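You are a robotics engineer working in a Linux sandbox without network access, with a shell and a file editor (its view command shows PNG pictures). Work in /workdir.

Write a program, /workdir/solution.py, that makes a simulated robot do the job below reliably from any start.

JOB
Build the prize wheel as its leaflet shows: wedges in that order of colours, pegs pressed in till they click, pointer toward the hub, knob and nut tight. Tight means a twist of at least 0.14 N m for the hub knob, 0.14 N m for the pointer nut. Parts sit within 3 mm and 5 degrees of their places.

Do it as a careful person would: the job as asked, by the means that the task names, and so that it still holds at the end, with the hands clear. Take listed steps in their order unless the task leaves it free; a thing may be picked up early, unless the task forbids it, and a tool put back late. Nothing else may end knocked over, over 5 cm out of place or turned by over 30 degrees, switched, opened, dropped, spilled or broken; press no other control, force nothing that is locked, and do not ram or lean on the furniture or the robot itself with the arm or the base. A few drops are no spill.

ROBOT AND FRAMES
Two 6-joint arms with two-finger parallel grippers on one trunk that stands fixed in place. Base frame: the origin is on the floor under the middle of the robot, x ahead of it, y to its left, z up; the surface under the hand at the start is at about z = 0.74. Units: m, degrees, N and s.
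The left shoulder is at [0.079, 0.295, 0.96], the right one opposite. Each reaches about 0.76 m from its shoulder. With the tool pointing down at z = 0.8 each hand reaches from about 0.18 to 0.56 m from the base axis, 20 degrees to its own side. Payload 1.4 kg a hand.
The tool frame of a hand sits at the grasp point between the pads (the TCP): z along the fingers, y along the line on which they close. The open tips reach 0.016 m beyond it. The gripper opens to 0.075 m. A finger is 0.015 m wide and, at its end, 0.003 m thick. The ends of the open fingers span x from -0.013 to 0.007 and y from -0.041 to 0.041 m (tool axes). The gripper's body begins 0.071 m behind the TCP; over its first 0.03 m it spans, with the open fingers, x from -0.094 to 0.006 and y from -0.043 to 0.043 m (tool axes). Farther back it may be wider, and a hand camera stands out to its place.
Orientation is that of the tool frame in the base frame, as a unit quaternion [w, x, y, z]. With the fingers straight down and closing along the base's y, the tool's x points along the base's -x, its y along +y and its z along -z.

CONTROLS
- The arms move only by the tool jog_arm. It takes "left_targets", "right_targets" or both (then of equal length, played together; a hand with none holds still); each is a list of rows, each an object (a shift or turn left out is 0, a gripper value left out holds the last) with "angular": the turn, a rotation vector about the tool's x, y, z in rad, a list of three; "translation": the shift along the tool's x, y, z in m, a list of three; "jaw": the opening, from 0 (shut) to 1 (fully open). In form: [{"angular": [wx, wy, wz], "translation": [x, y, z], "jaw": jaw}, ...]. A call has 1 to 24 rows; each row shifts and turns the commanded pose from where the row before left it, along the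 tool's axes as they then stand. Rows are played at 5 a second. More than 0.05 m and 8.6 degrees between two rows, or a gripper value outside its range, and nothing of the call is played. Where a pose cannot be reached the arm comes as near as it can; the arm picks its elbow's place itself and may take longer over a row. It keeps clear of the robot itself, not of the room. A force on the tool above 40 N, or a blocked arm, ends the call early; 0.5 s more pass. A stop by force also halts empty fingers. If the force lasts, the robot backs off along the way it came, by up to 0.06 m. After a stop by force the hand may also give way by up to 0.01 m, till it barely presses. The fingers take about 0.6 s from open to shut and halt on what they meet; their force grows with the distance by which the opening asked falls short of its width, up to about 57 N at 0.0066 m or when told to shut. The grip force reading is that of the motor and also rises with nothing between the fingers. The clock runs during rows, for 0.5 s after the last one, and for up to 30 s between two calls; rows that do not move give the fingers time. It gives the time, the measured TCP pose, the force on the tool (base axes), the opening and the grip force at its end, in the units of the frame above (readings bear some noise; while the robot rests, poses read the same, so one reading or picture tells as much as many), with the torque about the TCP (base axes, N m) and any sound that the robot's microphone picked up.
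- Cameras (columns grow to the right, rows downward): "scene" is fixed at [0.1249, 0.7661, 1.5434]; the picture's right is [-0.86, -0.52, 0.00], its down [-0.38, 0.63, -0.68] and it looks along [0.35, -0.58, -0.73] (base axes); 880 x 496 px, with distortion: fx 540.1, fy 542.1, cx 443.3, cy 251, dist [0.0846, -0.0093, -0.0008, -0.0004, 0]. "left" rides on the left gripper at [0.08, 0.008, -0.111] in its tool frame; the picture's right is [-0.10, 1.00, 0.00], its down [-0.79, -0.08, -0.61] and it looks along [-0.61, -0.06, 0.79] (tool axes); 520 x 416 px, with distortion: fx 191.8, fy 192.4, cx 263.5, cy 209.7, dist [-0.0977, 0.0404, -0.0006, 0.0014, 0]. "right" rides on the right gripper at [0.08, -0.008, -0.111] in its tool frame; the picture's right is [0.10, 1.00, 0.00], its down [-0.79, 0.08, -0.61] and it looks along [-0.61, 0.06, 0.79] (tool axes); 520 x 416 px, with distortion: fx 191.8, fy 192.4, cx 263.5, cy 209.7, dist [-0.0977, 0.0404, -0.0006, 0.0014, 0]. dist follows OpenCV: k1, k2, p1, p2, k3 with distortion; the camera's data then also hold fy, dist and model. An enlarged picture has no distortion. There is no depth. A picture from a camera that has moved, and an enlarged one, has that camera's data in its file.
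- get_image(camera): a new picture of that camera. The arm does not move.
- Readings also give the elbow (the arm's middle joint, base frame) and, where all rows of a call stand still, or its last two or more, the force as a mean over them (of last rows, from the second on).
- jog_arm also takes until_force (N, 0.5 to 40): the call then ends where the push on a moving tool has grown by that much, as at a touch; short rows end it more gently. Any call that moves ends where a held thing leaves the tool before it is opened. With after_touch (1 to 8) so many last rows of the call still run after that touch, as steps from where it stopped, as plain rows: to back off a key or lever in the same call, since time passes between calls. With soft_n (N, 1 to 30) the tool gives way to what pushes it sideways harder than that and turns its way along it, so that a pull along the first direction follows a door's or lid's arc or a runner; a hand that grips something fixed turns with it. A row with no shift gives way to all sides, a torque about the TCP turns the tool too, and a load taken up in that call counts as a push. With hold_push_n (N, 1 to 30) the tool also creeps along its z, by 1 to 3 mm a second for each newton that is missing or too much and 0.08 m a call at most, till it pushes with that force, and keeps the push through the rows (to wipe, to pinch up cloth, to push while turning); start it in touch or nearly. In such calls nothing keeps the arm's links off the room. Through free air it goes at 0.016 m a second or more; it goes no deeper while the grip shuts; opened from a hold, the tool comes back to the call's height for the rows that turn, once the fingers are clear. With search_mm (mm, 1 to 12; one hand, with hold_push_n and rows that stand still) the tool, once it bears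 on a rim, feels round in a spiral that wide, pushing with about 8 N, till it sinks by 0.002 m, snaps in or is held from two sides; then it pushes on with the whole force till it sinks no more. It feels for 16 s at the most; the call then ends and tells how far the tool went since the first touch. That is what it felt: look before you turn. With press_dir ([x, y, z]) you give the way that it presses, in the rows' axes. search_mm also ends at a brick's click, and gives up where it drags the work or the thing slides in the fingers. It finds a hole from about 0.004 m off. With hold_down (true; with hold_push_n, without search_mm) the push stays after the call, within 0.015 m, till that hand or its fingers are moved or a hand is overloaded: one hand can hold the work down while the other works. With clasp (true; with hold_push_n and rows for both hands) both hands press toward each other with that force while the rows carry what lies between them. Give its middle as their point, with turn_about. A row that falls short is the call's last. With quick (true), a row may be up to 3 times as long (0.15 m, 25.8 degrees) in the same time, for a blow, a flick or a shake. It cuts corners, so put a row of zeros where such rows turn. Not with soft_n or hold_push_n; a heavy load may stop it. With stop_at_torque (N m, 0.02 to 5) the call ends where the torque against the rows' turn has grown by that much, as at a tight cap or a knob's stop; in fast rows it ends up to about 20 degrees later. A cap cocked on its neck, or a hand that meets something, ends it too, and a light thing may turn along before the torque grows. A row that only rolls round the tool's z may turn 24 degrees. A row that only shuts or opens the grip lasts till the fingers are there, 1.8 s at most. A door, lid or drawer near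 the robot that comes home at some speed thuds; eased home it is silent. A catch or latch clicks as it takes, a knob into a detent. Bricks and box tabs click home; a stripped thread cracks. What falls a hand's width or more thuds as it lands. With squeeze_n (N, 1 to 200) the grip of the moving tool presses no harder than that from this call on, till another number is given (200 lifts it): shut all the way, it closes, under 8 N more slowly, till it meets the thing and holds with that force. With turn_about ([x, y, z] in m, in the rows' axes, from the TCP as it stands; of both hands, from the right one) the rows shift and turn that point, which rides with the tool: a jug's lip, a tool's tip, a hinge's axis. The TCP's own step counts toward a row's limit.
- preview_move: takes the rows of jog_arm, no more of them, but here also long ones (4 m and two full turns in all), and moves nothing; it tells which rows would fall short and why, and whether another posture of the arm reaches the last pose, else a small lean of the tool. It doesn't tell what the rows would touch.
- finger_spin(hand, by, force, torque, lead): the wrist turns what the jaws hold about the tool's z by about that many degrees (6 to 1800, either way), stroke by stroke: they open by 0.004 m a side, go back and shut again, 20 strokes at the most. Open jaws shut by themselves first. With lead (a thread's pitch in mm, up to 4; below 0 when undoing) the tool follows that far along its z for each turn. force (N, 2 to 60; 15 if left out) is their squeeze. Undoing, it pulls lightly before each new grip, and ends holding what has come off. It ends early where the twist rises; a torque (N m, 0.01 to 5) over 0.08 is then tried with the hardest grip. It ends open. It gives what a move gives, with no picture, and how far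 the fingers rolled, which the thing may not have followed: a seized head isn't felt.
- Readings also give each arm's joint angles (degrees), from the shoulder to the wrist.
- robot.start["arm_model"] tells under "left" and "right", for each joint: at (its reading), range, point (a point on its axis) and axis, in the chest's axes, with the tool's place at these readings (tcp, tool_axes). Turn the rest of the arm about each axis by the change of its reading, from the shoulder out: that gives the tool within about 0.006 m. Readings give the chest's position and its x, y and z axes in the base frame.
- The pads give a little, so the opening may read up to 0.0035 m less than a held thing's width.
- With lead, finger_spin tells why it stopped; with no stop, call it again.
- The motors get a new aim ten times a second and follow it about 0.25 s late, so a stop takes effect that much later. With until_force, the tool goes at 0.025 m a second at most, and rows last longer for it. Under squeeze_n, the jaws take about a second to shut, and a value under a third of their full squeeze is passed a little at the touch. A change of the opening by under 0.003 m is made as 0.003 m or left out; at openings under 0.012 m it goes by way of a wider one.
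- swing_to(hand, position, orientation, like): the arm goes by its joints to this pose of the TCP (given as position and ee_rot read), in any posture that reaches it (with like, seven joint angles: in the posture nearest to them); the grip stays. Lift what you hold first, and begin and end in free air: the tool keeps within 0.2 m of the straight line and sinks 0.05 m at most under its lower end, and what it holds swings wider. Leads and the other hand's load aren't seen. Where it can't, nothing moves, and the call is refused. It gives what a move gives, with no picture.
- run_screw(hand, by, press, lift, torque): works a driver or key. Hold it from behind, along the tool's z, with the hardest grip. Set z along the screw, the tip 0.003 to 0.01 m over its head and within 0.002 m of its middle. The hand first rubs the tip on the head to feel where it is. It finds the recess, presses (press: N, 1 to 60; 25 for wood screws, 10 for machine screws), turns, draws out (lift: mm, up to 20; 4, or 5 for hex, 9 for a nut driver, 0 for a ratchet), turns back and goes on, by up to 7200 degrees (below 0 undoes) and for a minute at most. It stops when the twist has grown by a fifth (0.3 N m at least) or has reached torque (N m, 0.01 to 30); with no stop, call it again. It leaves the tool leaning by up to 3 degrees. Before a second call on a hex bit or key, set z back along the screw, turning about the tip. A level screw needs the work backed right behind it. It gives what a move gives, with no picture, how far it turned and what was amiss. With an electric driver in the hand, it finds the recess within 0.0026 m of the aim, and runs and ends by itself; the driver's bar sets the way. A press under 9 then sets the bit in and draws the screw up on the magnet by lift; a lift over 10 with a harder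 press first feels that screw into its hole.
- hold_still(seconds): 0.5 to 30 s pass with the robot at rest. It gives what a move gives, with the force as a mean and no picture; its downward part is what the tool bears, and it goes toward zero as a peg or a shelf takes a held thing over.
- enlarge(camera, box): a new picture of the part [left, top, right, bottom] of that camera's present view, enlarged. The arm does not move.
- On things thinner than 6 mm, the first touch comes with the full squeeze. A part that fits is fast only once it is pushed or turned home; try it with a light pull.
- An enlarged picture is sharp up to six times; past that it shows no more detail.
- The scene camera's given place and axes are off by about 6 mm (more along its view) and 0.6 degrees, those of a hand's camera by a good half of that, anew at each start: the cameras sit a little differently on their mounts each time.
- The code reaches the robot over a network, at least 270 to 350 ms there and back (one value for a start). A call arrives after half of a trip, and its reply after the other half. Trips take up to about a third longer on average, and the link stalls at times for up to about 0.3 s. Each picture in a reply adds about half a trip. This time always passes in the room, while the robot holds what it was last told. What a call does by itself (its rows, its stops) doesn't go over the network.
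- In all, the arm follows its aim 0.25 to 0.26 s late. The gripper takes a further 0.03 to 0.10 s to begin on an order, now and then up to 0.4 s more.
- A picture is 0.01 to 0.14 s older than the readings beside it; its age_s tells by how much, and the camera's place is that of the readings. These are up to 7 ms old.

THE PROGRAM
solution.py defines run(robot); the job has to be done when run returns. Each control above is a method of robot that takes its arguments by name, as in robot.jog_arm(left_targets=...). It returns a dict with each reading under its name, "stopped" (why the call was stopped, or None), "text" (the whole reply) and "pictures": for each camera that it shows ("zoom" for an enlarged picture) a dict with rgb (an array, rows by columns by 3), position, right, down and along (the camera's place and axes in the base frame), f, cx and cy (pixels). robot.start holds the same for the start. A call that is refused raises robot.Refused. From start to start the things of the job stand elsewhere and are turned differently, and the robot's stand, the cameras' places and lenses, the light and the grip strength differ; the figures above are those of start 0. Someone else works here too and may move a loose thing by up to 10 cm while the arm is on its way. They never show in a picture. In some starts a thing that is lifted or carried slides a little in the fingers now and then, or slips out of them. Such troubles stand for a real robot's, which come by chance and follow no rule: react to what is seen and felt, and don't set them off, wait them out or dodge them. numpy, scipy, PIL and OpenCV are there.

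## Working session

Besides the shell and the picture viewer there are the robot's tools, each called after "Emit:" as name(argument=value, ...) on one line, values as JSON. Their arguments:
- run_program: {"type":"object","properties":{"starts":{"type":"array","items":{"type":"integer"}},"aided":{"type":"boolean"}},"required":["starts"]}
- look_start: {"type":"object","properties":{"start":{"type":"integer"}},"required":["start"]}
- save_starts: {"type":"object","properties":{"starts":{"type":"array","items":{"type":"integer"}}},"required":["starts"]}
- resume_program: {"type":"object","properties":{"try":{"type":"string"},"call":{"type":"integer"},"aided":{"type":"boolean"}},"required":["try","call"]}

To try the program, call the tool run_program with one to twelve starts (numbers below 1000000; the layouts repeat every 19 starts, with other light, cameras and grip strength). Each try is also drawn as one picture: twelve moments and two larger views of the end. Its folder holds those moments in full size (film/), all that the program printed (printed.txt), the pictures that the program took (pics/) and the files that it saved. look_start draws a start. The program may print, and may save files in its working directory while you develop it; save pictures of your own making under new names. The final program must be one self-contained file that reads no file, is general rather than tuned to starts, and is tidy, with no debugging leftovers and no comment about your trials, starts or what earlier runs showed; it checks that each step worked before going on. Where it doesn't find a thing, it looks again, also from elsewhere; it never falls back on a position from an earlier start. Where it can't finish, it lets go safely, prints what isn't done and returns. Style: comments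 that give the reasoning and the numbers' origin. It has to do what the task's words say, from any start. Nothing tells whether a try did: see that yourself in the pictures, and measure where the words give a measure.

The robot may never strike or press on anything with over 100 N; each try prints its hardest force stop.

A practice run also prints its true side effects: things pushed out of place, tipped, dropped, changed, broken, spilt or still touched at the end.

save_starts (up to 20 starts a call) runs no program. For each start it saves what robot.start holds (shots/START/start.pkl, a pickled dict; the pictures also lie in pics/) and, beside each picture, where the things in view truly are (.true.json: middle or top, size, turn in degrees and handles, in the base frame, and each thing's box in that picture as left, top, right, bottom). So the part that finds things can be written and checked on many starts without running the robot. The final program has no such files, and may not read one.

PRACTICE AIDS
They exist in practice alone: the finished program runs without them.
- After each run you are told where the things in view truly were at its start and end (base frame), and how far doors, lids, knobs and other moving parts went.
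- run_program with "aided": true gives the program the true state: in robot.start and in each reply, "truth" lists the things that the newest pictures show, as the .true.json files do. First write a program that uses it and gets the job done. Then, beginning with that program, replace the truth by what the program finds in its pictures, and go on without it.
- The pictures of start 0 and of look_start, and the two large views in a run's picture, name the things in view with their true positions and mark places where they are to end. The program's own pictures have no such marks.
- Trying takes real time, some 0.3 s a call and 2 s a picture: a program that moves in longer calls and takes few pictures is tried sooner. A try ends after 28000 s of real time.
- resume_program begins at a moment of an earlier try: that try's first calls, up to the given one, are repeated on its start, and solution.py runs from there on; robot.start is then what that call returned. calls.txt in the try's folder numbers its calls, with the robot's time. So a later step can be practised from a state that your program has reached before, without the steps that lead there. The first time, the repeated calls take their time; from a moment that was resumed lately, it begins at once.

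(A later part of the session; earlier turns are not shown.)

```bash
cd /workdir; cat dev/src/00_head.py dev/src/20_arm.py dev/src/42_parts.py
```

```text
"""Builds the prize wheel of the leaflet with two soft arms and their hand cameras."""
import collections
import functools
import itertools

import cv2
import numpy as np
import scipy.ndimage
import scipy.sparse
import scipy.sparse.csgraph
from scipy.spatial import ConvexHull
from scipy.spatial.transform import Rotation

MM = 1e-3
DEG = np.pi / 180
UP = np.array([0.0, 0.0, 1.0])
SIDES = ("left", "right")


class Trouble(Exception):
    """A step went wrong in a way that a fresh look and another attempt may mend."""


# ---------------------------------------------------------------------------------------------
# Frames. A pose is a 4 x 4 matrix; most helpers also take stacks of them.
# ---------------------------------------------------------------------------------------------

def turn(axis, angle):
    """Pose that turns by angle about x, y or z (axis 0, 1 or 2)."""
    angle = np.asarray(angle, float)
    pose = np.tile(np.eye(4), angle.shape + (1, 1))
    i, j = (axis + 1) % 3, (axis + 2) % 3
    pose[..., i, i] = pose[..., j, j] = np.cos(angle)
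    pose[..., j, i] = np.sin(angle)
    pose[..., i, j] = -np.sin(angle)
    return pose


def shift(x=0.0, y=0.0, z=0.0):
    offset = np.stack(np.broadcast_arrays(x, y, z), -1)
    pose = np.tile(np.eye(4), offset.shape[:-1] + (1, 1))
    pose[..., :3, 3] = offset
    return pose


def upright(point, yaw=0.0):
    point = np.asarray(point, float)
    return shift(point[..., 0], point[..., 1], point[..., 2]) @ turn(2, yaw)


def rigid(rotation_vector, offset):
    pose = shift(*offset)
    pose[:3, :3] = Rotation.from_rotvec(rotation_vector).as_matrix()
    return pose


def nudged(pose, step):
    """The pose turned about its own origin by step[:3] and shifted by step[3:], in base axes."""
    result = rigid(step[:3], pose[:3, 3] + step[3:])
    result[:3, :3] = result[:3, :3] @ pose[:3, :3]
    return result


def difference(pose, other):
    """The step that nudges other into pose."""
    spin = Rotation.from_matrix(pose[:3, :3] @ other[:3, :3].T).as_rotvec()
    return np.r_[spin, pose[:3, 3] - other[:3, 3]]


def inverse(pose):
    return np.linalg.inv(pose)


def carry(pose, points):
    return points @ np.swapaxes(pose[..., :3, :3], -1, -2) + pose[..., None, :3, 3]


def place_of(pose):
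    return pose[..., :3, 3]


def yaw_of(pose):
    return np.arctan2(pose[..., 1, 0], pose[..., 0, 0])


def lean_of(pose):
    return np.arccos(np.clip(pose[..., 2, 2], -1, 1))


def wrap(angle, period=2 * np.pi):
    return (angle + period / 2) % period - period / 2


def length(vectors):
    return np.sqrt(np.einsum("...i,...i->...", vectors, vectors))


def unit(vectors):
    return vectors / np.maximum(length(vectors), 1e-12)[..., None]


def apart(a, b):
    """Distance of two points as seen from above."""
    return length(np.asarray(a)[..., :2] - np.asarray(b)[..., :2])


def cross_matrix(vectors):
    return np.cross(np.eye(3), vectors[..., None, :])


def hand_pose(point, heading, tilt):
    """Tool at point, fingers down, then tilted so that they point forward along heading."""
    return upright(point, heading) @ turn(1, np.pi - np.asarray(tilt))
# ---------------------------------------------------------------------------------------------
# One arm: where it truly is, and how to get it somewhere in spite of its friction
# ---------------------------------------------------------------------------------------------

# Joint properties, heading to roll, measured on this robot by slow ramps and by pressing on the table.
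STIFFNESS = np.array([80.0, 80, 80, 10, 10, 10])                      # N m per rad
DRAG = np.array([0.2, 0.75, 0.55, 0.38, 0.4, 0.38]) * DEG           # lag behind a steady command
BACKLASH = np.array([0.135, 0.025, 0.01, 0.02, 0.04, 0.035]) * DEG    # half the play the motor misses
# Unknown at each start: six joint zeros, the camera's turn and shift on its mount, two wrist sags.
FLAW_SPREAD = np.r_[[1.5 * DEG] * 6, [0.5 * DEG] * 3, [3 * MM] * 3, [0.2 * DEG] * 2]
SAG = np.array([0.5, 0.75]) * DEG          # droop of wrist pitch and swing with the hand held level
FULL_GAP = 0.075
ROW_GRAIN = np.array([[0.01 * DEG], [0.1 * MM]])
# Just enough to break each joint loose; shoulder and elbow go opposite ways, which moves the hand least.
# The heading joint is left out: after a shake there is no telling where it stands within its play.
SHAKE = np.outer(np.r_[np.linspace(2, 0.5, 11) * (-1) ** np.arange(11), 0], [0, 1, -0.7, -0.45, 0.45, 0.4]) * DEG


class Arm:
    """Keeps the commanded pose, the motor angles and the calibration of one arm."""

    def __init__(self, robot, side):
        self.robot, self.side = robot, side
        self.chain = Chain(robot.start, side)
        self.lens = robot.start["pictures"][side]
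        self.flaws = np.zeros(len(FLAW_SPREAD))
        self.play = np.zeros(6)      # where the links stand within their backlash
        self.trim = np.zeros(6)      # learnt turn and shift by which the hand sags under its command
        self.tip = np.zeros(3)       # the point of the hand, or of its load, that has to be exact
        self.motors = None
        self.table_shade = None
        self.heard = ""
        self.shunned = []            # joint angles at which something went wrong
        self.take_reading(robot.start)
        self.command = self.read_pose

    def take_reading(self, reply):
        value = {key[len(self.side) + 1:]: v for key, v in reply.items() if key.startswith(self.side)}
        self.reply, self.gap = reply, value["finger_gap"]
        self.heard += reply.get("heard") or ""
        if reply.get("heard") or reply.get("stopped"): note('HEARD/STOP', reply.get("heard"), reply.get("stopped"))  # dev
        self.moment = np.array(value["moment"])
        self.force = np.array(value["contact_force"])  # dev
        self.read_pose = shift(*value["position"])
        self.read_pose[:3, :3] = Rotation.from_quat(np.roll(value["ee_rot"], -1)).as_matrix()
        self.read_pose = self.chain.seat @ self.read_pose
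        # Angles, position and orientation are each rounded; weighted together they are finer.
        q = self.chain.signed(value["joint angles"])
        pose = self.chain.pose(q)
        weight = 1 / np.r_[[0.05 * DEG] * 3, [0.1 * MM] * 3, [0.04 * DEG] * 6]
        system = np.vstack([self.chain.jacobian(q, place_of(pose)), np.eye(6)])
        misfit = np.r_[difference(self.read_pose, pose), np.zeros(6)]
        q = q + np.linalg.lstsq(system * weight[:, None], misfit * weight, rcond=None)[0]
        if self.motors is not None:
            self.play = np.clip(self.play - (q - self.motors), -BACKLASH, BACKLASH)
        self.motors = q

    def bend(self, q, flaws=None):
        """True joint angles less the motors' readings, backlash apart."""
        flaws = self.flaws if flaws is None else flaws
        pitch = q[1] + q[2] + q[3]
        lever = np.array([np.sin(pitch), np.cos(pitch) * np.sin(q[4])])
        return flaws[:6] + np.r_[0, 0, 0, (SAG + flaws[12:]) * lever, 0]

    @property
    def joints(self):
        return self.motors + self.play + self.bend(self.motors)

    @property
    def pose(self):
        return self.chain.pose(self.joints)

    @property
    def berth(self):
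        """Where the hand waits, out of the other one's way."""
        side = np.sign(self.chain.base[1])
        return hand_pose([0.25, 0.42 * side, 0.25], 0.3 * side, 0.0)

    def mount(self, flaws=None):
        flaws = self.flaws if flaws is None else flaws
        return self.chain.mount @ rigid(flaws[6:9], flaws[9:12])

    def reseat(self, correction):
        self.chain.seat, self.command = correction @ self.chain.seat, correction @ self.command

    def slack(self, q):
        return np.minimum(self.chain.slack(q), self.chain.slack(q - self.flaws[:6]))

    def aim(self, q, way=0.0):
        """The command that leaves the true joints at q when they arrive moving this way (-1 to 1)."""
        return q - self.bend(q) + way * (DRAG + BACKLASH) - (1 - np.abs(way)) * self.play

    def send(self, commands, jaw=None, **options):
        """Plays commanded joint angles, a row each (more where the step is too long for one)."""
        rows, last = [], self.command
        for pose in self.chain.pose(np.array(commands)):
            step = difference(nudged(pose, self.trim), last)
            count = int(max(length(step[3:]) / 0.048, length(step[:3]) / (8.3 * DEG))) + 1
            for _ in range(count):
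                # The robot rounds each row to 0.01 degrees and 0.1 mm, which would add up unnoticed.
                angular, translation = np.round(step.reshape(2, 3) @ last[:3, :3] / count / ROW_GRAIN) * ROW_GRAIN
                rows.append({"angular": angular.tolist(), "translation": translation.tolist()})
                last = last @ rigid(angular, translation)
        if jaw is not None:    # a row that does nothing but move the fingers lasts till they are there
            rows += [{}] * ("squeeze_n" in options)
            rows[-1 if "squeeze_n" in options else 0]["jaw"] = float(np.clip(jaw / FULL_GAP, 0, 1))
        for first in range(0, len(rows), 24):
            self.take_reading(self.robot.jog_arm(**{self.side + "_targets": rows[first:first + 24]},
                                                 **options))
            if self.reply["stopped"] or "out of reach" in self.reply["text"]:
                note('TEXT', [line for line in self.reply["text"].splitlines() if not line.startswith(("left_", "right_", "chest"))])  # dev
                self.command = self.read_pose
                why = self.reply["stopped"] or "out of reach"
                raise Trouble(f"the {self.side} arm was stopped at {self.reply['t']:.0f} s: {why}")
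        self.command = last

    def line(self, start, end, stride):
        """Joint angles along the straight line between two tool poses, held within the limits."""
        step = difference(end, start)
        shares = np.linspace(0, 1, int(max(length(step[3:]), 0.2 * length(step[:3])) / stride) + 2)
        q = self.chain.joints(np.array([nudged(start, step * share) for share in shares[1:]]), LEAST_BEND)
        return np.clip(q, *(self.chain.limits + [[3 * DEG], [-3 * DEG]]))

    def sweep(self, waypoints, jaw=None):
        """Through these true joint angles at travelling speed."""
        commands = [self.aim(self.joints)]
        for q in waypoints:
            commands += list(self.chain.steps(commands[-1], self.aim(q), 40 * MM))
        # The last row is split and repeated, so that the arm is at rest when the call ends.
        commands[-1:] = [0.3 * commands[-2] + 0.7 * commands[-1], commands[-1], commands[-1]]
        self.send(commands[1:], jaw)

    def spare_heading(self, path):
        """The same places for the tip, with the heading joint left where it is if the wrist can
        make up for that. Its play is 2 mm at the hand, and does no harm as long as it rests."""
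        stay = self.joints[0] - path[:, :1]
        if np.abs(stay).max() > 0.7 * DEG:
            return path
        effect = self.chain.jacobian(path[-1], carry(self.chain.pose(path[-1]), self.tip[None])[0])
        effect[:3] *= 0.01
        return path + stay * np.r_[1, -np.linalg.lstsq(effect[:, 1:], effect[:, 0], rcond=None)[0]]

    def give(self, push):
        """How far the joints yield when the tip pushes down with this force."""
        return -push * self.chain.jacobian(self.joints, carry(self.pose, self.tip[None])[0])[5] / STIFFNESS

    def glide(self, pose, stride=7 * MM, push=0.0, **options):
        """Along a straight line; each command leads its joint by as much as friction holds it back."""
        path = np.vstack([self.joints, self.spare_heading(self.line(self.pose, pose, stride))])
        path[1:] += self.give(push)
        way = np.clip((path[-1] - path[0]) / (0.5 * DEG), -1, 1)
        path = [*path[1:-1], *(path[-1] + share * (path[-2] - path[-1]) for share in (0.5, 0.2, 0))]
        self.send([self.aim(q, way) for q in path], **options)
        note('  glide', way, (path[-1] - self.joints) / DEG, level=2)  # dev

    def follow(self, poses, push=0.0):
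        """Through tool poses a row apart, on a curve along which joints may change their direction."""
        path = self.chain.joints(poses)
        way = np.clip(np.gradient(path, axis=0) / (0.08 * DEG), -1, 1)
        self.send([self.aim(q + self.give(push), w) for q, w in zip(path, way)])

    def settle(self, pose, tolerance, arc=UP):
        """Brings the tip over its place, or onto the arc that leads down to it. Stuck joints move only
        in jumps of some 3 mm, but a fading shake leaves each within 0.2 degrees of where its motor pulls it."""
        for gain in (0.85, 0.6, 0.4, 0.4, 0.3, 0.3):
            q = self.spare_heading(self.chain.joints(pose, LEAST_BEND)[None])[0]
            self.send(self.aim(q, np.eye(6)[0] * np.sign(np.round(q[0] - self.joints[0], 4))) + SHAKE)
            sag = difference(self.chain.pose(np.r_[(self.joints[0] + q[0]) / 2, q[1:]]), self.pose)
            limit = np.repeat([4 * DEG, 25 * MM], 3)
            self.trim = np.clip(self.trim + gain * sag, -limit, limit)
            miss = (carry(self.pose, self.tip[None]) - carry(pose, self.tip[None]))[0]
            note('settle', miss / MM, 'trim', self.trim[:3] / DEG, self.trim[3:] / MM, level=1 + (tolerance > .005))  # dev
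            if length(miss - miss[2] * arc) < tolerance and abs(miss[2]) < 2.2 * MM + tolerance:
                return

    def grip(self, gap, squeeze=200):
        """Opens or shuts the fingers, with the arm's springs let down so that it does not jump."""
        self.send([self.aim(self.joints)], jaw=gap, squeeze_n=squeeze)

    def picture(self, around=None):
        """The whole view, or an enlargement of the part of it that holds these points."""
        if around is None:
            raw = self.robot.get_image(camera=self.side)["pictures"][self.side]
        else:
            pixels = Picture(self.lens, self.pose @ self.mount()).project(around)
            size = np.array(self.lens["rgb"].shape[1::-1])
            low, high = np.clip([pixels.min(0), pixels.max(0)], 0, size)
            # Past six times an enlargement shows no more detail.
            half = size / 2 * np.clip(((high - low) / size).max(), 1 / 6, 1)
            middle = np.clip((low + high) / 2, half, size - half)
            box = [int(v) for v in np.r_[middle - half, middle + half]]
            raw = self.robot.enlarge(camera=self.side, box=box)["pictures"]["zoom"]
        picture = Picture(raw, None)
        picture.arm, picture.play, picture.gap = self, self.play, self.gap
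        picture.motors = self.chain.joints(self.chain.seat @ camera_pose(raw) @ inverse(self.chain.mount))
        picture.locate()
        return picture


class Picture:
    """A picture with its lens and the calibrated place of its camera."""

    def __init__(self, raw, pose):
        self.rgb, self.pose = np.asarray(raw["rgb"]), pose
        self.focal = np.array([raw["f"], raw.get("fy", raw["f"])])
        self.centre = np.array([raw["cx"], raw["cy"]]) - 0.5    # OpenCV counts from pixel middles
        self.distortion = np.array(raw.get("dist", np.zeros(5)), float)
        self.size = np.array(self.rgb.shape[1::-1])

    def locate(self, extra=0.0):
        self.joints = self.motors + self.play + self.arm.bend(self.motors) + extra
        self.tool = self.arm.chain.pose(self.joints)
        self.pose = self.tool @ self.arm.mount()

    @property
    def hand(self):
        return hand_shape(round(self.gap / MM))

    def slopes(self):
        """Along columns and rows, of each colour; the root evens out dark and bright parts."""
        tone = cv2.GaussianBlur(np.sqrt(self.rgb.astype(np.float32) + 8), (0, 0), 0.9)
        return [cv2.Sobel(tone, cv2.CV_32F, 1 - k, k, scale=1 / 8) for k in (0, 1)]

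    def labels(self):
        return colour_labels(self)

    def project(self, points):
        local = (points - place_of(self.pose)) @ self.pose[:3, :3]
        flat = local[..., :2] / np.maximum(local[..., 2:], 1e-3)
        if self.distortion.any():
            k1, k2, p1, p2, _ = self.distortion
            flat = np.clip(flat, -3, 3)
            x, y = flat[..., 0], flat[..., 1]
            r2 = x * x + y * y
            radial = 1 + k1 * r2 + k2 * r2 * r2
            flat = np.stack([x * radial + 2 * p1 * x * y + p2 * (r2 + 2 * x * x),
                             y * radial + p1 * (r2 + 2 * y * y) + 2 * p2 * x * y], -1)
        return flat * self.focal + self.centre

    def undistort(self, pixels):
        flat = ((np.asarray(pixels, float) - self.centre) / self.focal).reshape(-1, 1, 2)
        until = (cv2.TERM_CRITERIA_COUNT, 30, 0)
        return cv2.undistortPointsIter(flat, np.eye(3), self.distortion, None, None, until)[:, 0]

    def rays(self, pixels):
        flat = self.undistort(pixels)
        return unit(np.c_[flat, np.ones(len(flat))]) @ self.pose[:3, :3].T

    def shows(self, pixels, border=2):
        return ((pixels >= border) & (pixels <= self.size - 1 - border)).all(-1)
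# The parts, measured in enlarged pictures. Each has its origin under the middle of its hole.
def ring(radius, bore, height):
    return Shape([lathe((radius, 0), (radius, height), sides=48)], [circle(bore, height)])


def sixfold(corners):
    return [carry(turn(2, k * 60 * DEG), np.asarray(corners, float)) for k in range(6)]


BEARING = ring(16, 5.45, 12)
COLLAR = ring(12, 5.45, 10)
POST = ring(10.5, 6.05, 60)
RIB = carry(turn(2, 30 * DEG), mirrored([(30, 0.45), (79, 0.45)], 12, 17))
DISC = Shape([lathe((80, 0), (80, 12), sides=96), lathe((14, 12), (14, 32)), *map(Solid, sixfold(RIB))],
             [circle(5.3, 32)] + sixfold(circle(4.3, 12, x=62)))
WEDGE = Shape([Solid(mirrored([(-32, 15.3), (8.1, 38.4), (13.6, 26), (16.9, 13.2), (18, 0)], 0, 12))],
              [circle(4.8, 12)])
PEG = Shape([lathe((2.6, 0), (4, 2.6), (4, 22)), lathe((7, 21), (7, 34), (6.6, 35.5), (5.5, 36.6), (4, 37))])
POINTER = Shape([Solid(mirrored([(-50, 0), (-22, 14)], 0, 10)), Solid(mirrored([(-23, 8.1), (10, 8.1)], 0, 10))],
                [mirrored([(-4.4, 4.4), (4.4, 4.4)], 10)])
KNOB = Shape([lathe((9, 0), (9, 14)), lathe((15.2, 13), (15.2, 23.3), (9.1, 28.5), sides=10)],
             [circle(9.1, 28.5, sides=10), circle(15.2, 23.3, sides=10)])
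NUT = Shape([lathe((7, 0), (7, 8)), lathe((10.5, 7), (10.5, 19.5))], [circle(3.2, 19.5)])

# The stand has its origin under the axle and its x toward the square rod.
ROD_X = 102.5
STAND_PLATE = np.array([(-70, 48), (-68.1, 55), (-63, 60.1), (-56, 62), (65.1, 62), (69.7, 61.2), (73.8, 58.9),
                        (116.8, 24.5), (120.6, 19.6), (122, 13.6)])
STAND = Shape([Solid(np.vstack([mirrored(STAND_PLATE, 2.5, 18.5),
                                mirrored(STAND_PLATE * [0.984, 0.976] + [0.4, 0], 20)])),
               lathe((5, 20), (5, 73.5), (4.1, 74.5), sides=24), lathe((3.8, 73.5), (3.8, 82.5), (3, 84.5), sides=24),
               Solid(np.vstack([mirrored([(ROD_X - 4, 4), (ROD_X + 4, 4)], 20, 86.7),
                                mirrored([(ROD_X - 3, 3), (ROD_X + 3, 3)], 88.5)])),
               lathe((2.8, 87.5), (2.8, 98.5), (2, 100), x=ROD_X, sides=24)],
              [mirrored(STAND_PLATE * [0.995, 0.993] + [0.1, 0], 19.5)])
# The room that the whole takes up when it is built.
FINISHED = Shape(STAND.solids + [lathe((80, 30), (80, 57)), lathe((69, 57), (69, 73)), lathe((16, 57), (16, 104)),
                                 lathe((11, 20), (11, 110), x=ROD_X)])


def box(x, y, z):
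    return Solid(list(itertools.product(x, y, z)))


FLOOR = Shape([box((-50, 50), (-50, 50), (-30, -3))])    # hides what stands in a hole


@functools.lru_cache(maxsize=None)
def hand_shape(gap_mm):
    """The hand in tool axes, measured in the other hand's pictures. The fingers come first."""
    # Sections of a finger: z, x of its slanting edge, thickness.
    sections = [(16, -4.5, 3), (-10, -29, 7.7), (-36, -54, 17.5), (-48, -72, 23), (-66, -72, 25)]
    fingers = [Solid([(x, sign * (gap_mm / 2 + y), z) for z, edge, thick in pair
                      for x in (edge, 7.5) for y in (-0.5, thick - 0.5)])
               for pair in zip(sections, sections[1:]) for sign in (1, -1)]
    return Shape(fingers + [box((-98, -70), (-gap_mm / 2 - 25, gap_mm / 2 + 25), (-50, -66)),
                            box((-100, 8), (-47, 47), (-64, -110)), lathe((30, -92), (30, -205), x=-44, sides=12)])


# What the hand's camera cannot see of the hand: itself, its bracket and the wrist motor.
HAND_BACK = [box((72, 102), (-22, 22), (-103, -134)), box((8, 75), (-12, 12), (-112, -134)),
             box((-140, -44), (-32, 32), (-135, -200))]
```

```bash
cd /workdir; cat dev/src/44_kinds.py dev/src/45_fit.py dev/src/55_bench.py
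```

```text
# Tool poses in a part's axes, each with the width of the part between the fingers.
Grips = collections.namedtuple("Grips", "tools widths")
AROUND, ALONG, ACROSS = range(0, 360, 15), (0, 180), (90, 270)
BITE_POINT = 9 * MM    # so far beyond the TCP the pads' overlap with a flat part is centred
# Degrees. Past -35 the hand's body would meet the table, past 51 its camera.
TILTS = (-28, -20, -10, 0, 8, 16, 24, 31, 37, 42)
ROUGH_TILTS = (-20, 0, 20, 34, 42, 46, 50, 53)
# From this tilt the hand can turn a toppled part over by so much; the rest of the way it rocks by itself.
TIPPING, TIP_OVER = (-28,), 76 * DEG


def grips_at(bites, tilts, pose=np.eye(4), skews=(0,)):
    """A bite is (x, y, height of the fingertips, width, headings), in millimetres and degrees in the
    axes of the table on which the part lies at pose; the fingers close across the heading."""
    x, y, tip, width, heading, tilt, skew = np.transpose(
        [(*np.multiply(bite[:4], MM), *np.multiply([heading, tilt, skew], DEG))
         for bite in bites for heading in bite[4] for tilt in tilts for skew in (skews if bite[4] is ALONG else [0])])
    corners = np.array([[7.3, 15.5], [-4.5, 16]]) * MM - [0, BITE_POINT]    # of a fingertip
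    drop = (corners @ [np.sin(tilt), np.cos(tilt)]).max(0)
    short = 4 * MM * (tilt > 48 * DEG)    # at the very end of its reach, the hand uses the tips' upper corners
    tools = (upright(np.c_[x, y, tip + drop], heading + skew) @ shift(-short)
             @ hand_pose(np.zeros(3), 0.0, tilt) @ shift(z=-BITE_POINT))
    return Grips(inverse(pose) @ tools, width / np.cos(skew) + 14 * MM * np.abs(np.tan(skew)))


class Rest:
    """A way of lying on the table, and how the fingers can take the part then.

    The firm grips are for fitting it. The rough ones only fetch it from far off or out of a corner;
    a slim part that is taken askew swings square as the fingers close.
    """

    def __init__(self, bites, pose=np.eye(4), spare_bites=(), tilts=TILTS):
        self.pose, self.upright = pose, abs(pose[2, 2]) > 0.99
        self.hanging, self.toppled = pose[2, 3] < 0, tilts is TIPPING
        self.firm = grips_at(bites, tilts, pose)
        self.rough, self.squared = (grips_at([*bites, *spare_bites], ROUGH_TILTS, pose, skews)
                                    for skews in ((0, 22, -22, 42, -42), (0,) * 5))


def lying(height, middle, lean=90):
    """A round part on its side: the point this far up its axis is at that height."""
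    return shift(z=height * MM) @ turn(1, lean * DEG) @ shift(z=-middle * MM)


class Part:
    """One piece of the kit. period is the turn about its z that maps it onto itself (0: any)."""

    def __init__(self, name, shape, colour, period, rests):
        self.name, self.shape, self.colour, self.period, self.rests = name, shape, colour, period, rests
        self.pose = None       # where it is, or None while that is not known or it is held
        self.rest = rests[0]
        self.fitted = False    # whether it is in its place on the stand
        self.fast = False      # whether a peg has clicked, or a thread is tight
        self.strokes = 0       # given to its thread so far
        self.lost_at = []      # the places where it went missing
        self.sought = 0        # searches that were in vain since then

    def lose(self, place=None):
        self.lost_at.append(place_of(self.pose) if place is None else place)
        self.pose, self.fitted, self.fast, self.strokes, self.sought = None, False, False, 0, 0

    def merit_needed(self, pose):
        """For a find to count. Corners of other things reach 0.5, so the first search for a part that
        went missing asks for that much; and for more at a place where it has been missed before."""
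        missed = sum(apart(place, place_of(pose)) < 10 * MM for place in self.lost_at)
        return (0.5 if self.lost_at and not self.sought else 0.4) + 0.1 * missed

    @property
    def done(self):
        return self.fitted and (self.fast or self.shape not in (PEG, KNOB, NUT))

    @property
    def footing(self):
        """The upright frame on the floor under it."""
        up = self.rest.pose[2, :3]
        # A round part on its side may have rolled; that makes no difference.
        spin = 0.0 if self.rest.upright else np.arctan2(*self.pose[2, 1::-1]) - np.arctan2(up[1], up[0])
        frame = self.pose @ turn(2, spin) @ inverse(self.rest.pose)
        return upright(place_of(frame), yaw_of(frame))

    @property
    def tipped_over(self):
        """How it lies when its first firm grip has turned it over, with it and the fingers just off the table."""
        lie, finger = turn(1, -min(TIP_OVER, lean_of(self.rest.pose))) @ self.rest.pose, hand_shape(0).solids[0]
        corners = np.vstack([self.shape.corners, carry(self.rest.firm.tools[0], finger.corners)])
        return shift(z=2.5 * MM - carry(lie, corners)[:, 2].min()) @ lie

    def lay(self, pose):
        """Takes this pose, without the small errors that would have it lean or sink into the table."""
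        self.pose = pose
        square = self.footing @ self.rest.pose
        if square[:3, 2] @ pose[:3, 2] > np.cos(3 * DEG):
            self.pose = shift(z=-min(self.footing[2, 3], 0.0)) @ square


# From the leaflet's view from above, anticlockwise, beginning under the pointer.
WEDGE_COLOURS = ("red", "yellow", "blue", "orange", "green", "purple")
# A peg in its hole. At these tilts the soft wrist stands straight over the fingertips.
PEG_HEAD = grips_at([(0, 0, 26, 14, AROUND)], (9, 15))
TURNING = grips_at([(0, 0, 10, 29, AROUND)], (0,))    # stands for knob and nut where only the reach counts
RACK_TOP = 18 * MM    # the wooden bar for the pegs, whose holes are 14.5 mm deep


def kit():
    """The parts, with the ways in which each can lie on the table, the usual one first."""

    def round_grip(tip, width):
        return Rest([(0, 0, tip, width, AROUND)])

    def on_side(width, middle, top):
        low = width / 2 - 7
        spare = [(0, 0, low, width, ALONG), (top / 2 - middle, 0, low, top, ACROSS)]
        return Rest([(0, 0, low, width, (0,))], lying(width / 2, middle), spare, TIPPING)

    def on_head(width, top):
        return Rest([(0, 0, 2.5, width, AROUND)], shift(z=top * MM) @ turn(1, np.pi), tilts=TIPPING)

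    # A wedge is taken between its inner edge and its arc, or between a side and the far corner.
    wedge = [Rest([(-7, 0, 4.5, 50, ACROSS), (-8.5, -9.6, 2.5, 66.6, (30, 210)),
                   (-8.5, 9.6, 2.5, 66.6, (150, 330))])]
    peg = [Rest([(10.5, 0, 2, 14, ALONG)], lying(7, 18.5), [(-7, 0, 2, 8, ALONG), (0, 0, 2, 37, ACROSS)]),
           Rest([(0, 0, 10, 14, AROUND)], shift(z=-14.5 * MM), tilts=(0, 15, 30)), on_head(14, 37)]
    on_neck = Rest([(0, 0, 9, 29, (0,))], lying(16, 18, 62), [(0, 0, 9, 29, ALONG)], TIPPING)
    knob = [round_grip(11, 29), on_side(29, 18, 28.5), on_head(29, 28.5), on_neck]
    post = [round_grip(42, 21),
            Rest([(16, 0, 3, 21, ALONG)], lying(10.5, 30), [(-16, 0, 3, 21, ALONG), (0, 0, 3, 60, ACROSS)])]
    pointer = [Rest([(-4, 0, 2.5, 16.2, ALONG)], spare_bites=[(-20, 0, 2.5, 60, ACROSS)])]
    parts = [Part("stand", STAND, "navy", 360 * DEG, [round_grip(42, 10)]),
             Part("bearing", BEARING, "white", 0, [round_grip(2.5, 32), on_side(32, 6, 12)]),
             Part("disc", DISC, "white", 60 * DEG, [round_grip(19, 28)])]
    parts += [Part(colour + " wedge", WEDGE, colour, 360 * DEG, wedge) for colour in WEDGE_COLOURS]
    parts += [Part(f"peg {k + 1}", PEG, "white", 0, peg) for k in range(6)]
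    parts += [Part("collar", COLLAR, "yellow", 0, [round_grip(2.5, 24), on_side(24, 5, 10)]),
              Part("knob", KNOB, "red", 0, knob),
              Part("post", POST, "black", 0, post),
              Part("pointer", POINTER, "red", 360 * DEG, pointer),
              Part("nut", NUT, "black", 0, [round_grip(7, 21), on_side(21, 13, 19.5), on_head(21, 19.5)])]
    return {part.name: part for part in parts}
# ---------------------------------------------------------------------------------------------
# Fitting a shape to the edges in a picture
# ---------------------------------------------------------------------------------------------

EDGE_DIRECTIONS = 8
Sighting = collections.namedtuple("Sighting", "pose information quality")


def edge_strength(across, along):
    """From 0 to 1; slopes count only as far as they run across the line."""
    slope = np.maximum(length(across) - length(along), 0)
    return slope ** 2 / (slope ** 2 + 0.12 ** 2)


def sample(image, pixels):
    pixels = pixels.astype(np.float32)
    return cv2.remap(image, pixels[..., 0], pixels[..., 1], cv2.INTER_LINEAR)


def drawn_lines(picture, shape, pose, screens):
    """Where the shape's lines fall in the picture, their normals there, and how they move with it.

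    screens are the (shape, pose) pairs that may stand in the way.
    """
    eye = place_of(picture.pose)
    points, directions = shape.visible_outline(carry(inverse(pose), eye[None])[0])
    points, directions = carry(pose, points), directions @ pose[:3, :3].T
    keep = picture.shows(picture.project(points), 4)
    for other, other_pose in screens:
        back = inverse(other_pose)
        keep[keep] = ~other.hides(carry(back, points[keep]), carry(back, eye[None])[0], 0.3 * MM)
    points, directions = points[keep], directions[keep]
    pixels = picture.project(points)
    slope = np.stack([picture.project(points + 1e-5 * axis) - pixels for axis in np.eye(3)], -1) / 1e-5
    normals = unit(np.einsum("nij,nj->ni", slope, directions))[:, ::-1] * [1, -1]
    motion = np.concatenate([-slope @ cross_matrix(points - place_of(pose)), slope], -1)
    return pixels, normals, motion


def rough_matches(slopes, pixels, normals, motion, root, scale):
    """The few best of many poses drawn from the prior, as steps from its middle."""
    draws = np.random.default_rng(0).uniform(-2.5, 2.5, (3000, 6)) * np.linspace(0.3, 1, 3000)[:, None] ** 0.3
    steps = draws @ root.T
    some = slice(None, None, len(pixels) // 200 + 1)
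    moves = (np.float32(steps) @ np.float32(motion[some]).reshape(-1, 6).T).reshape(len(steps), -1, 2)
    blur = np.clip(0.12 * moves[::10].std(), 0.15 * MM * scale, 6)
    reach = np.abs(moves[::10]).max() + 2 * blur
    low, high = np.maximum(pixels.min(0) - reach, 0).astype(int), (pixels.max(0) + reach).astype(int) + 1
    gx, gy = (slope[low[1]:high[1], low[0]:high[0]] for slope in slopes)
    moved = moves + np.float32(pixels[some] - low)
    direction = np.rint(np.arctan2(normals[some, 1], normals[some, 0]) / np.pi * EDGE_DIRECTIONS)
    score = np.zeros(len(steps))
    for k in range(EDGE_DIRECTIONS):
        lines = direction % EDGE_DIRECTIONS == k
        if lines.any():
            c, s = np.float32([np.cos(k * np.pi / EDGE_DIRECTIONS), np.sin(k * np.pi / EDGE_DIRECTIONS)])
            strength = edge_strength(c * gx + s * gy, c * gy - s * gx)
            score += sample(cv2.GaussianBlur(strength, (0, 0), blur), moved[:, lines]).sum(1)
    best = []
    for _ in range(3):
        best.append(score.argmax())
        score[length(moves[:, ::7] - moves[best[-1], ::7]).mean(1) < 3 * blur] = -1
    return steps[best], blur


def edges_near(slopes, pixels, normals, reach):
    """Offsets and strengths of the edges along each normal; the strength is 0 but at a peak."""
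    offsets = np.arange(-reach, reach + 1.0)
    gx, gy = (sample(slope, pixels[:, None] + offsets[:, None] * normals[:, None]) for slope in slopes)
    c, s = normals.T[:, :, None, None]
    across = c * gx + s * gy
    size, strength = length(across), edge_strength(across, c * gy - s * gx)[:, 1:-1]
    before, here, after = size[:, :-2], size[:, 1:-1], size[:, 2:]
    peak = (here > before) & (here >= after)
    fine = 0.5 * (after - before) / np.maximum(2 * here - before - after, 1e-9)
    # Beside a strong edge, a faint one is mostly its shadow.
    share = here / np.maximum(cv2.dilate(here, np.ones((1, 9))), 1e-9)
    return offsets[1:-1] + fine * peak, strength * peak * share


def observe(picture, shape, pose, spread, screens=()):
    """Fits the shape near pose, which is uncertain by the covariance spread (turn, then shift).

    Returns the best pose, what the picture tells about it (an inverse covariance), and the share
    of the shape's visible lines that found an edge.
    """
    slopes = picture.slopes
    scale = picture.focal[0] / length(place_of(pose) - place_of(picture.pose))    # pixels per metre
    sharpness = max(0.2 * MM * scale, 0.7)
    pixels, normals, motion = drawn_lines(picture, shape, pose, screens)
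    best = Sighting(pose, np.zeros((6, 6)), 0.0)
    if len(pixels) < 20:
        return best
    starts, blur = rough_matches(slopes, pixels, normals, motion, np.linalg.cholesky(spread), scale)
    for step in starts:
        for width in np.geomspace(sharpness + 1.5 * blur, sharpness, 3):
            pixels, normals, motion = drawn_lines(picture, shape, nudged(pose, step), screens)
            if len(pixels) < 20:
                break
            offsets, strength = edges_near(slopes, pixels, normals, int(4 * width) + 2)
            rows, change = np.einsum("ni,nij->nj", normals, motion), np.zeros(6)
            for _ in range(5):
                pull = strength * np.exp(-0.5 * ((offsets - (rows @ change)[:, None]) / width) ** 2)
                found = pull.sum(1)
                # The errors of neighbouring points go together: all count as some thirty.
                weight = found / (found + 0.2) * min(30 / len(found), 1) / sharpness ** 2
                information = rows.T @ (rows * weight[:, None])
                target = rows.T @ (weight * (pull * offsets).sum(1) / np.maximum(found, 1e-9))
                change = np.linalg.solve(information + inverse(spread), target - np.linalg.solve(spread, step))
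            step = step + change
        else:
            quality = np.minimum(found, 1).mean()
            if quality > best.quality:
                best = Sighting(nudged(pose, step), information, quality)
    return best
# ---------------------------------------------------------------------------------------------
# What stands in the way, as heights over the table
# ---------------------------------------------------------------------------------------------

def table_and_fixtures(pictures, parts):
    """Which cells are table, and how high the things on it are that do not belong to the kit."""
    shares = colour_shares(pictures, 0.0, parts)
    bare = scipy.ndimage.binary_opening(shares[0] > 0.5, iterations=2)
    blobs = scipy.ndimage.label(bare)[0]
    bare = blobs == np.bincount(blobs[bare]).argmax()
    # The top is a rectangle; its near edge gives the direction.
    columns = np.nonzero(bare.sum(0) > 25)[0]
    edge = CELLS[bare.argmax(0)[columns], columns]
    along_x, along_y = cv2.fitLine(np.float32(edge / MM), cv2.DIST_L1, 0, 0.01, 0.001)[:2, 0]
    depth, side = CELLS @ [1, -along_x / along_y], CELLS @ [along_x / along_y, 1]
    front = np.median(edge @ [1, -along_x / along_y])
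    left, right = np.percentile(side[bare], [99.8, 0.2])
    inside = np.minimum(depth - front, np.minimum(left - side, side - right))
    # The rack hides some table behind it, but only its own plan is covered at the height of its top too.
    covered = np.minimum(shares[1:].sum(0), colour_shares(pictures, RACK_TOP, parts)[1:].sum(0))
    solid = scipy.ndimage.binary_opening((covered > 0.7) & (inside > 8 * MM), iterations=3)
    solid = scipy.ndimage.binary_closing(np.pad(solid, 9, "edge"), np.ones((3, 3)), iterations=5)[9:-9, 9:-9]
    # The one wide thing within reach is the leaflet, which leans back by 37 degrees.
    wide = grown(np.uint8(scipy.ndimage.distance_transform_edt(solid) * CELL > 25 * MM), 50 * MM)
    run = np.cumsum(solid, 0)
    run = (run - np.maximum.accumulate(run * ~solid, 0)) * CELL
    heights = np.float32(solid * np.where(wide, np.minimum(6 * MM + 1.45 * run, 0.3), RACK_TOP + 1 * MM))
    heights[CELLS[..., 0] < 0.19] = 0.17    # the plate that carries the arms
    return inside, heights


def skin(solids, spacing):
    """Points spread over the surfaces of these solids."""
    points = []
    for solid in solids:
        ends = zip(solid.corners.min(0), solid.corners.max(0))
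        grid = np.stack(np.meshgrid(*(np.arange(low, high, spacing) for low, high in ends)), -1).reshape(-1, 3)
        depth = solid.distance(grid)
        points += [solid.corners, along_lines(solid.edges[:, 0], solid.edges[:, 1], spacing)[0],
                   grid[(depth < 1e-6) & (depth > -spacing)]]
    points = np.vstack(points)
    return points[np.unique(np.rint(points / (0.6 * spacing)), axis=0, return_index=True)[1]]


@functools.lru_cache(maxsize=None)
def hand_skin(gap_mm):
    """Points on the hand, each with its rank: the farther from the tips, the more room it gets."""
    solids = hand_shape(gap_mm).solids
    groups = skin(solids[:2], 3 * MM), skin(solids[2:8], 6 * MM), skin(solids[8:] + HAND_BACK, 12 * MM)
    return np.vstack(groups), np.repeat([0, 1, 2], list(map(len, groups)))


class Obstacles:
    """Whatever is clear of these heights can also go straight up."""

    # Room beside and under the hand, by ease and by rank. The last is for travelling, when the soft
    # wrist trails the other joints by up to 15 mm.
    ROOM = np.array([(2, 0.5), (4, 1.5), (8, 4.5), (14, 11), (25, 20)]) * MM
    LAYER = np.array([(0, 1, 2), (1, 2, 3), (4, 4, 4)])

    def __init__(self, fixtures, parts):
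        self.heights = np.max([fixtures] + [plan_of(part.shape, part.pose) for part in parts], axis=0)
        self.layers = np.array([grown(self.heights, beside) + under for beside, under in self.ROOM])

    def clears(self, tools, gap, ease=0, load=None):
        """For each tool pose, whether the hand is clear. ease: 0 barely, 1 well, 2 for travelling."""
        points, rank = hand_skin(2 * round(gap / 2 / MM))
        if load is not None:
            points, rank = np.vstack([points, load]), np.r_[rank, np.zeros(len(load), int)]
        places = carry(tools, points)
        return (places[..., 2] > self.layers[(self.LAYER[ease, rank], *cell_of(places))]).all(-1)
```

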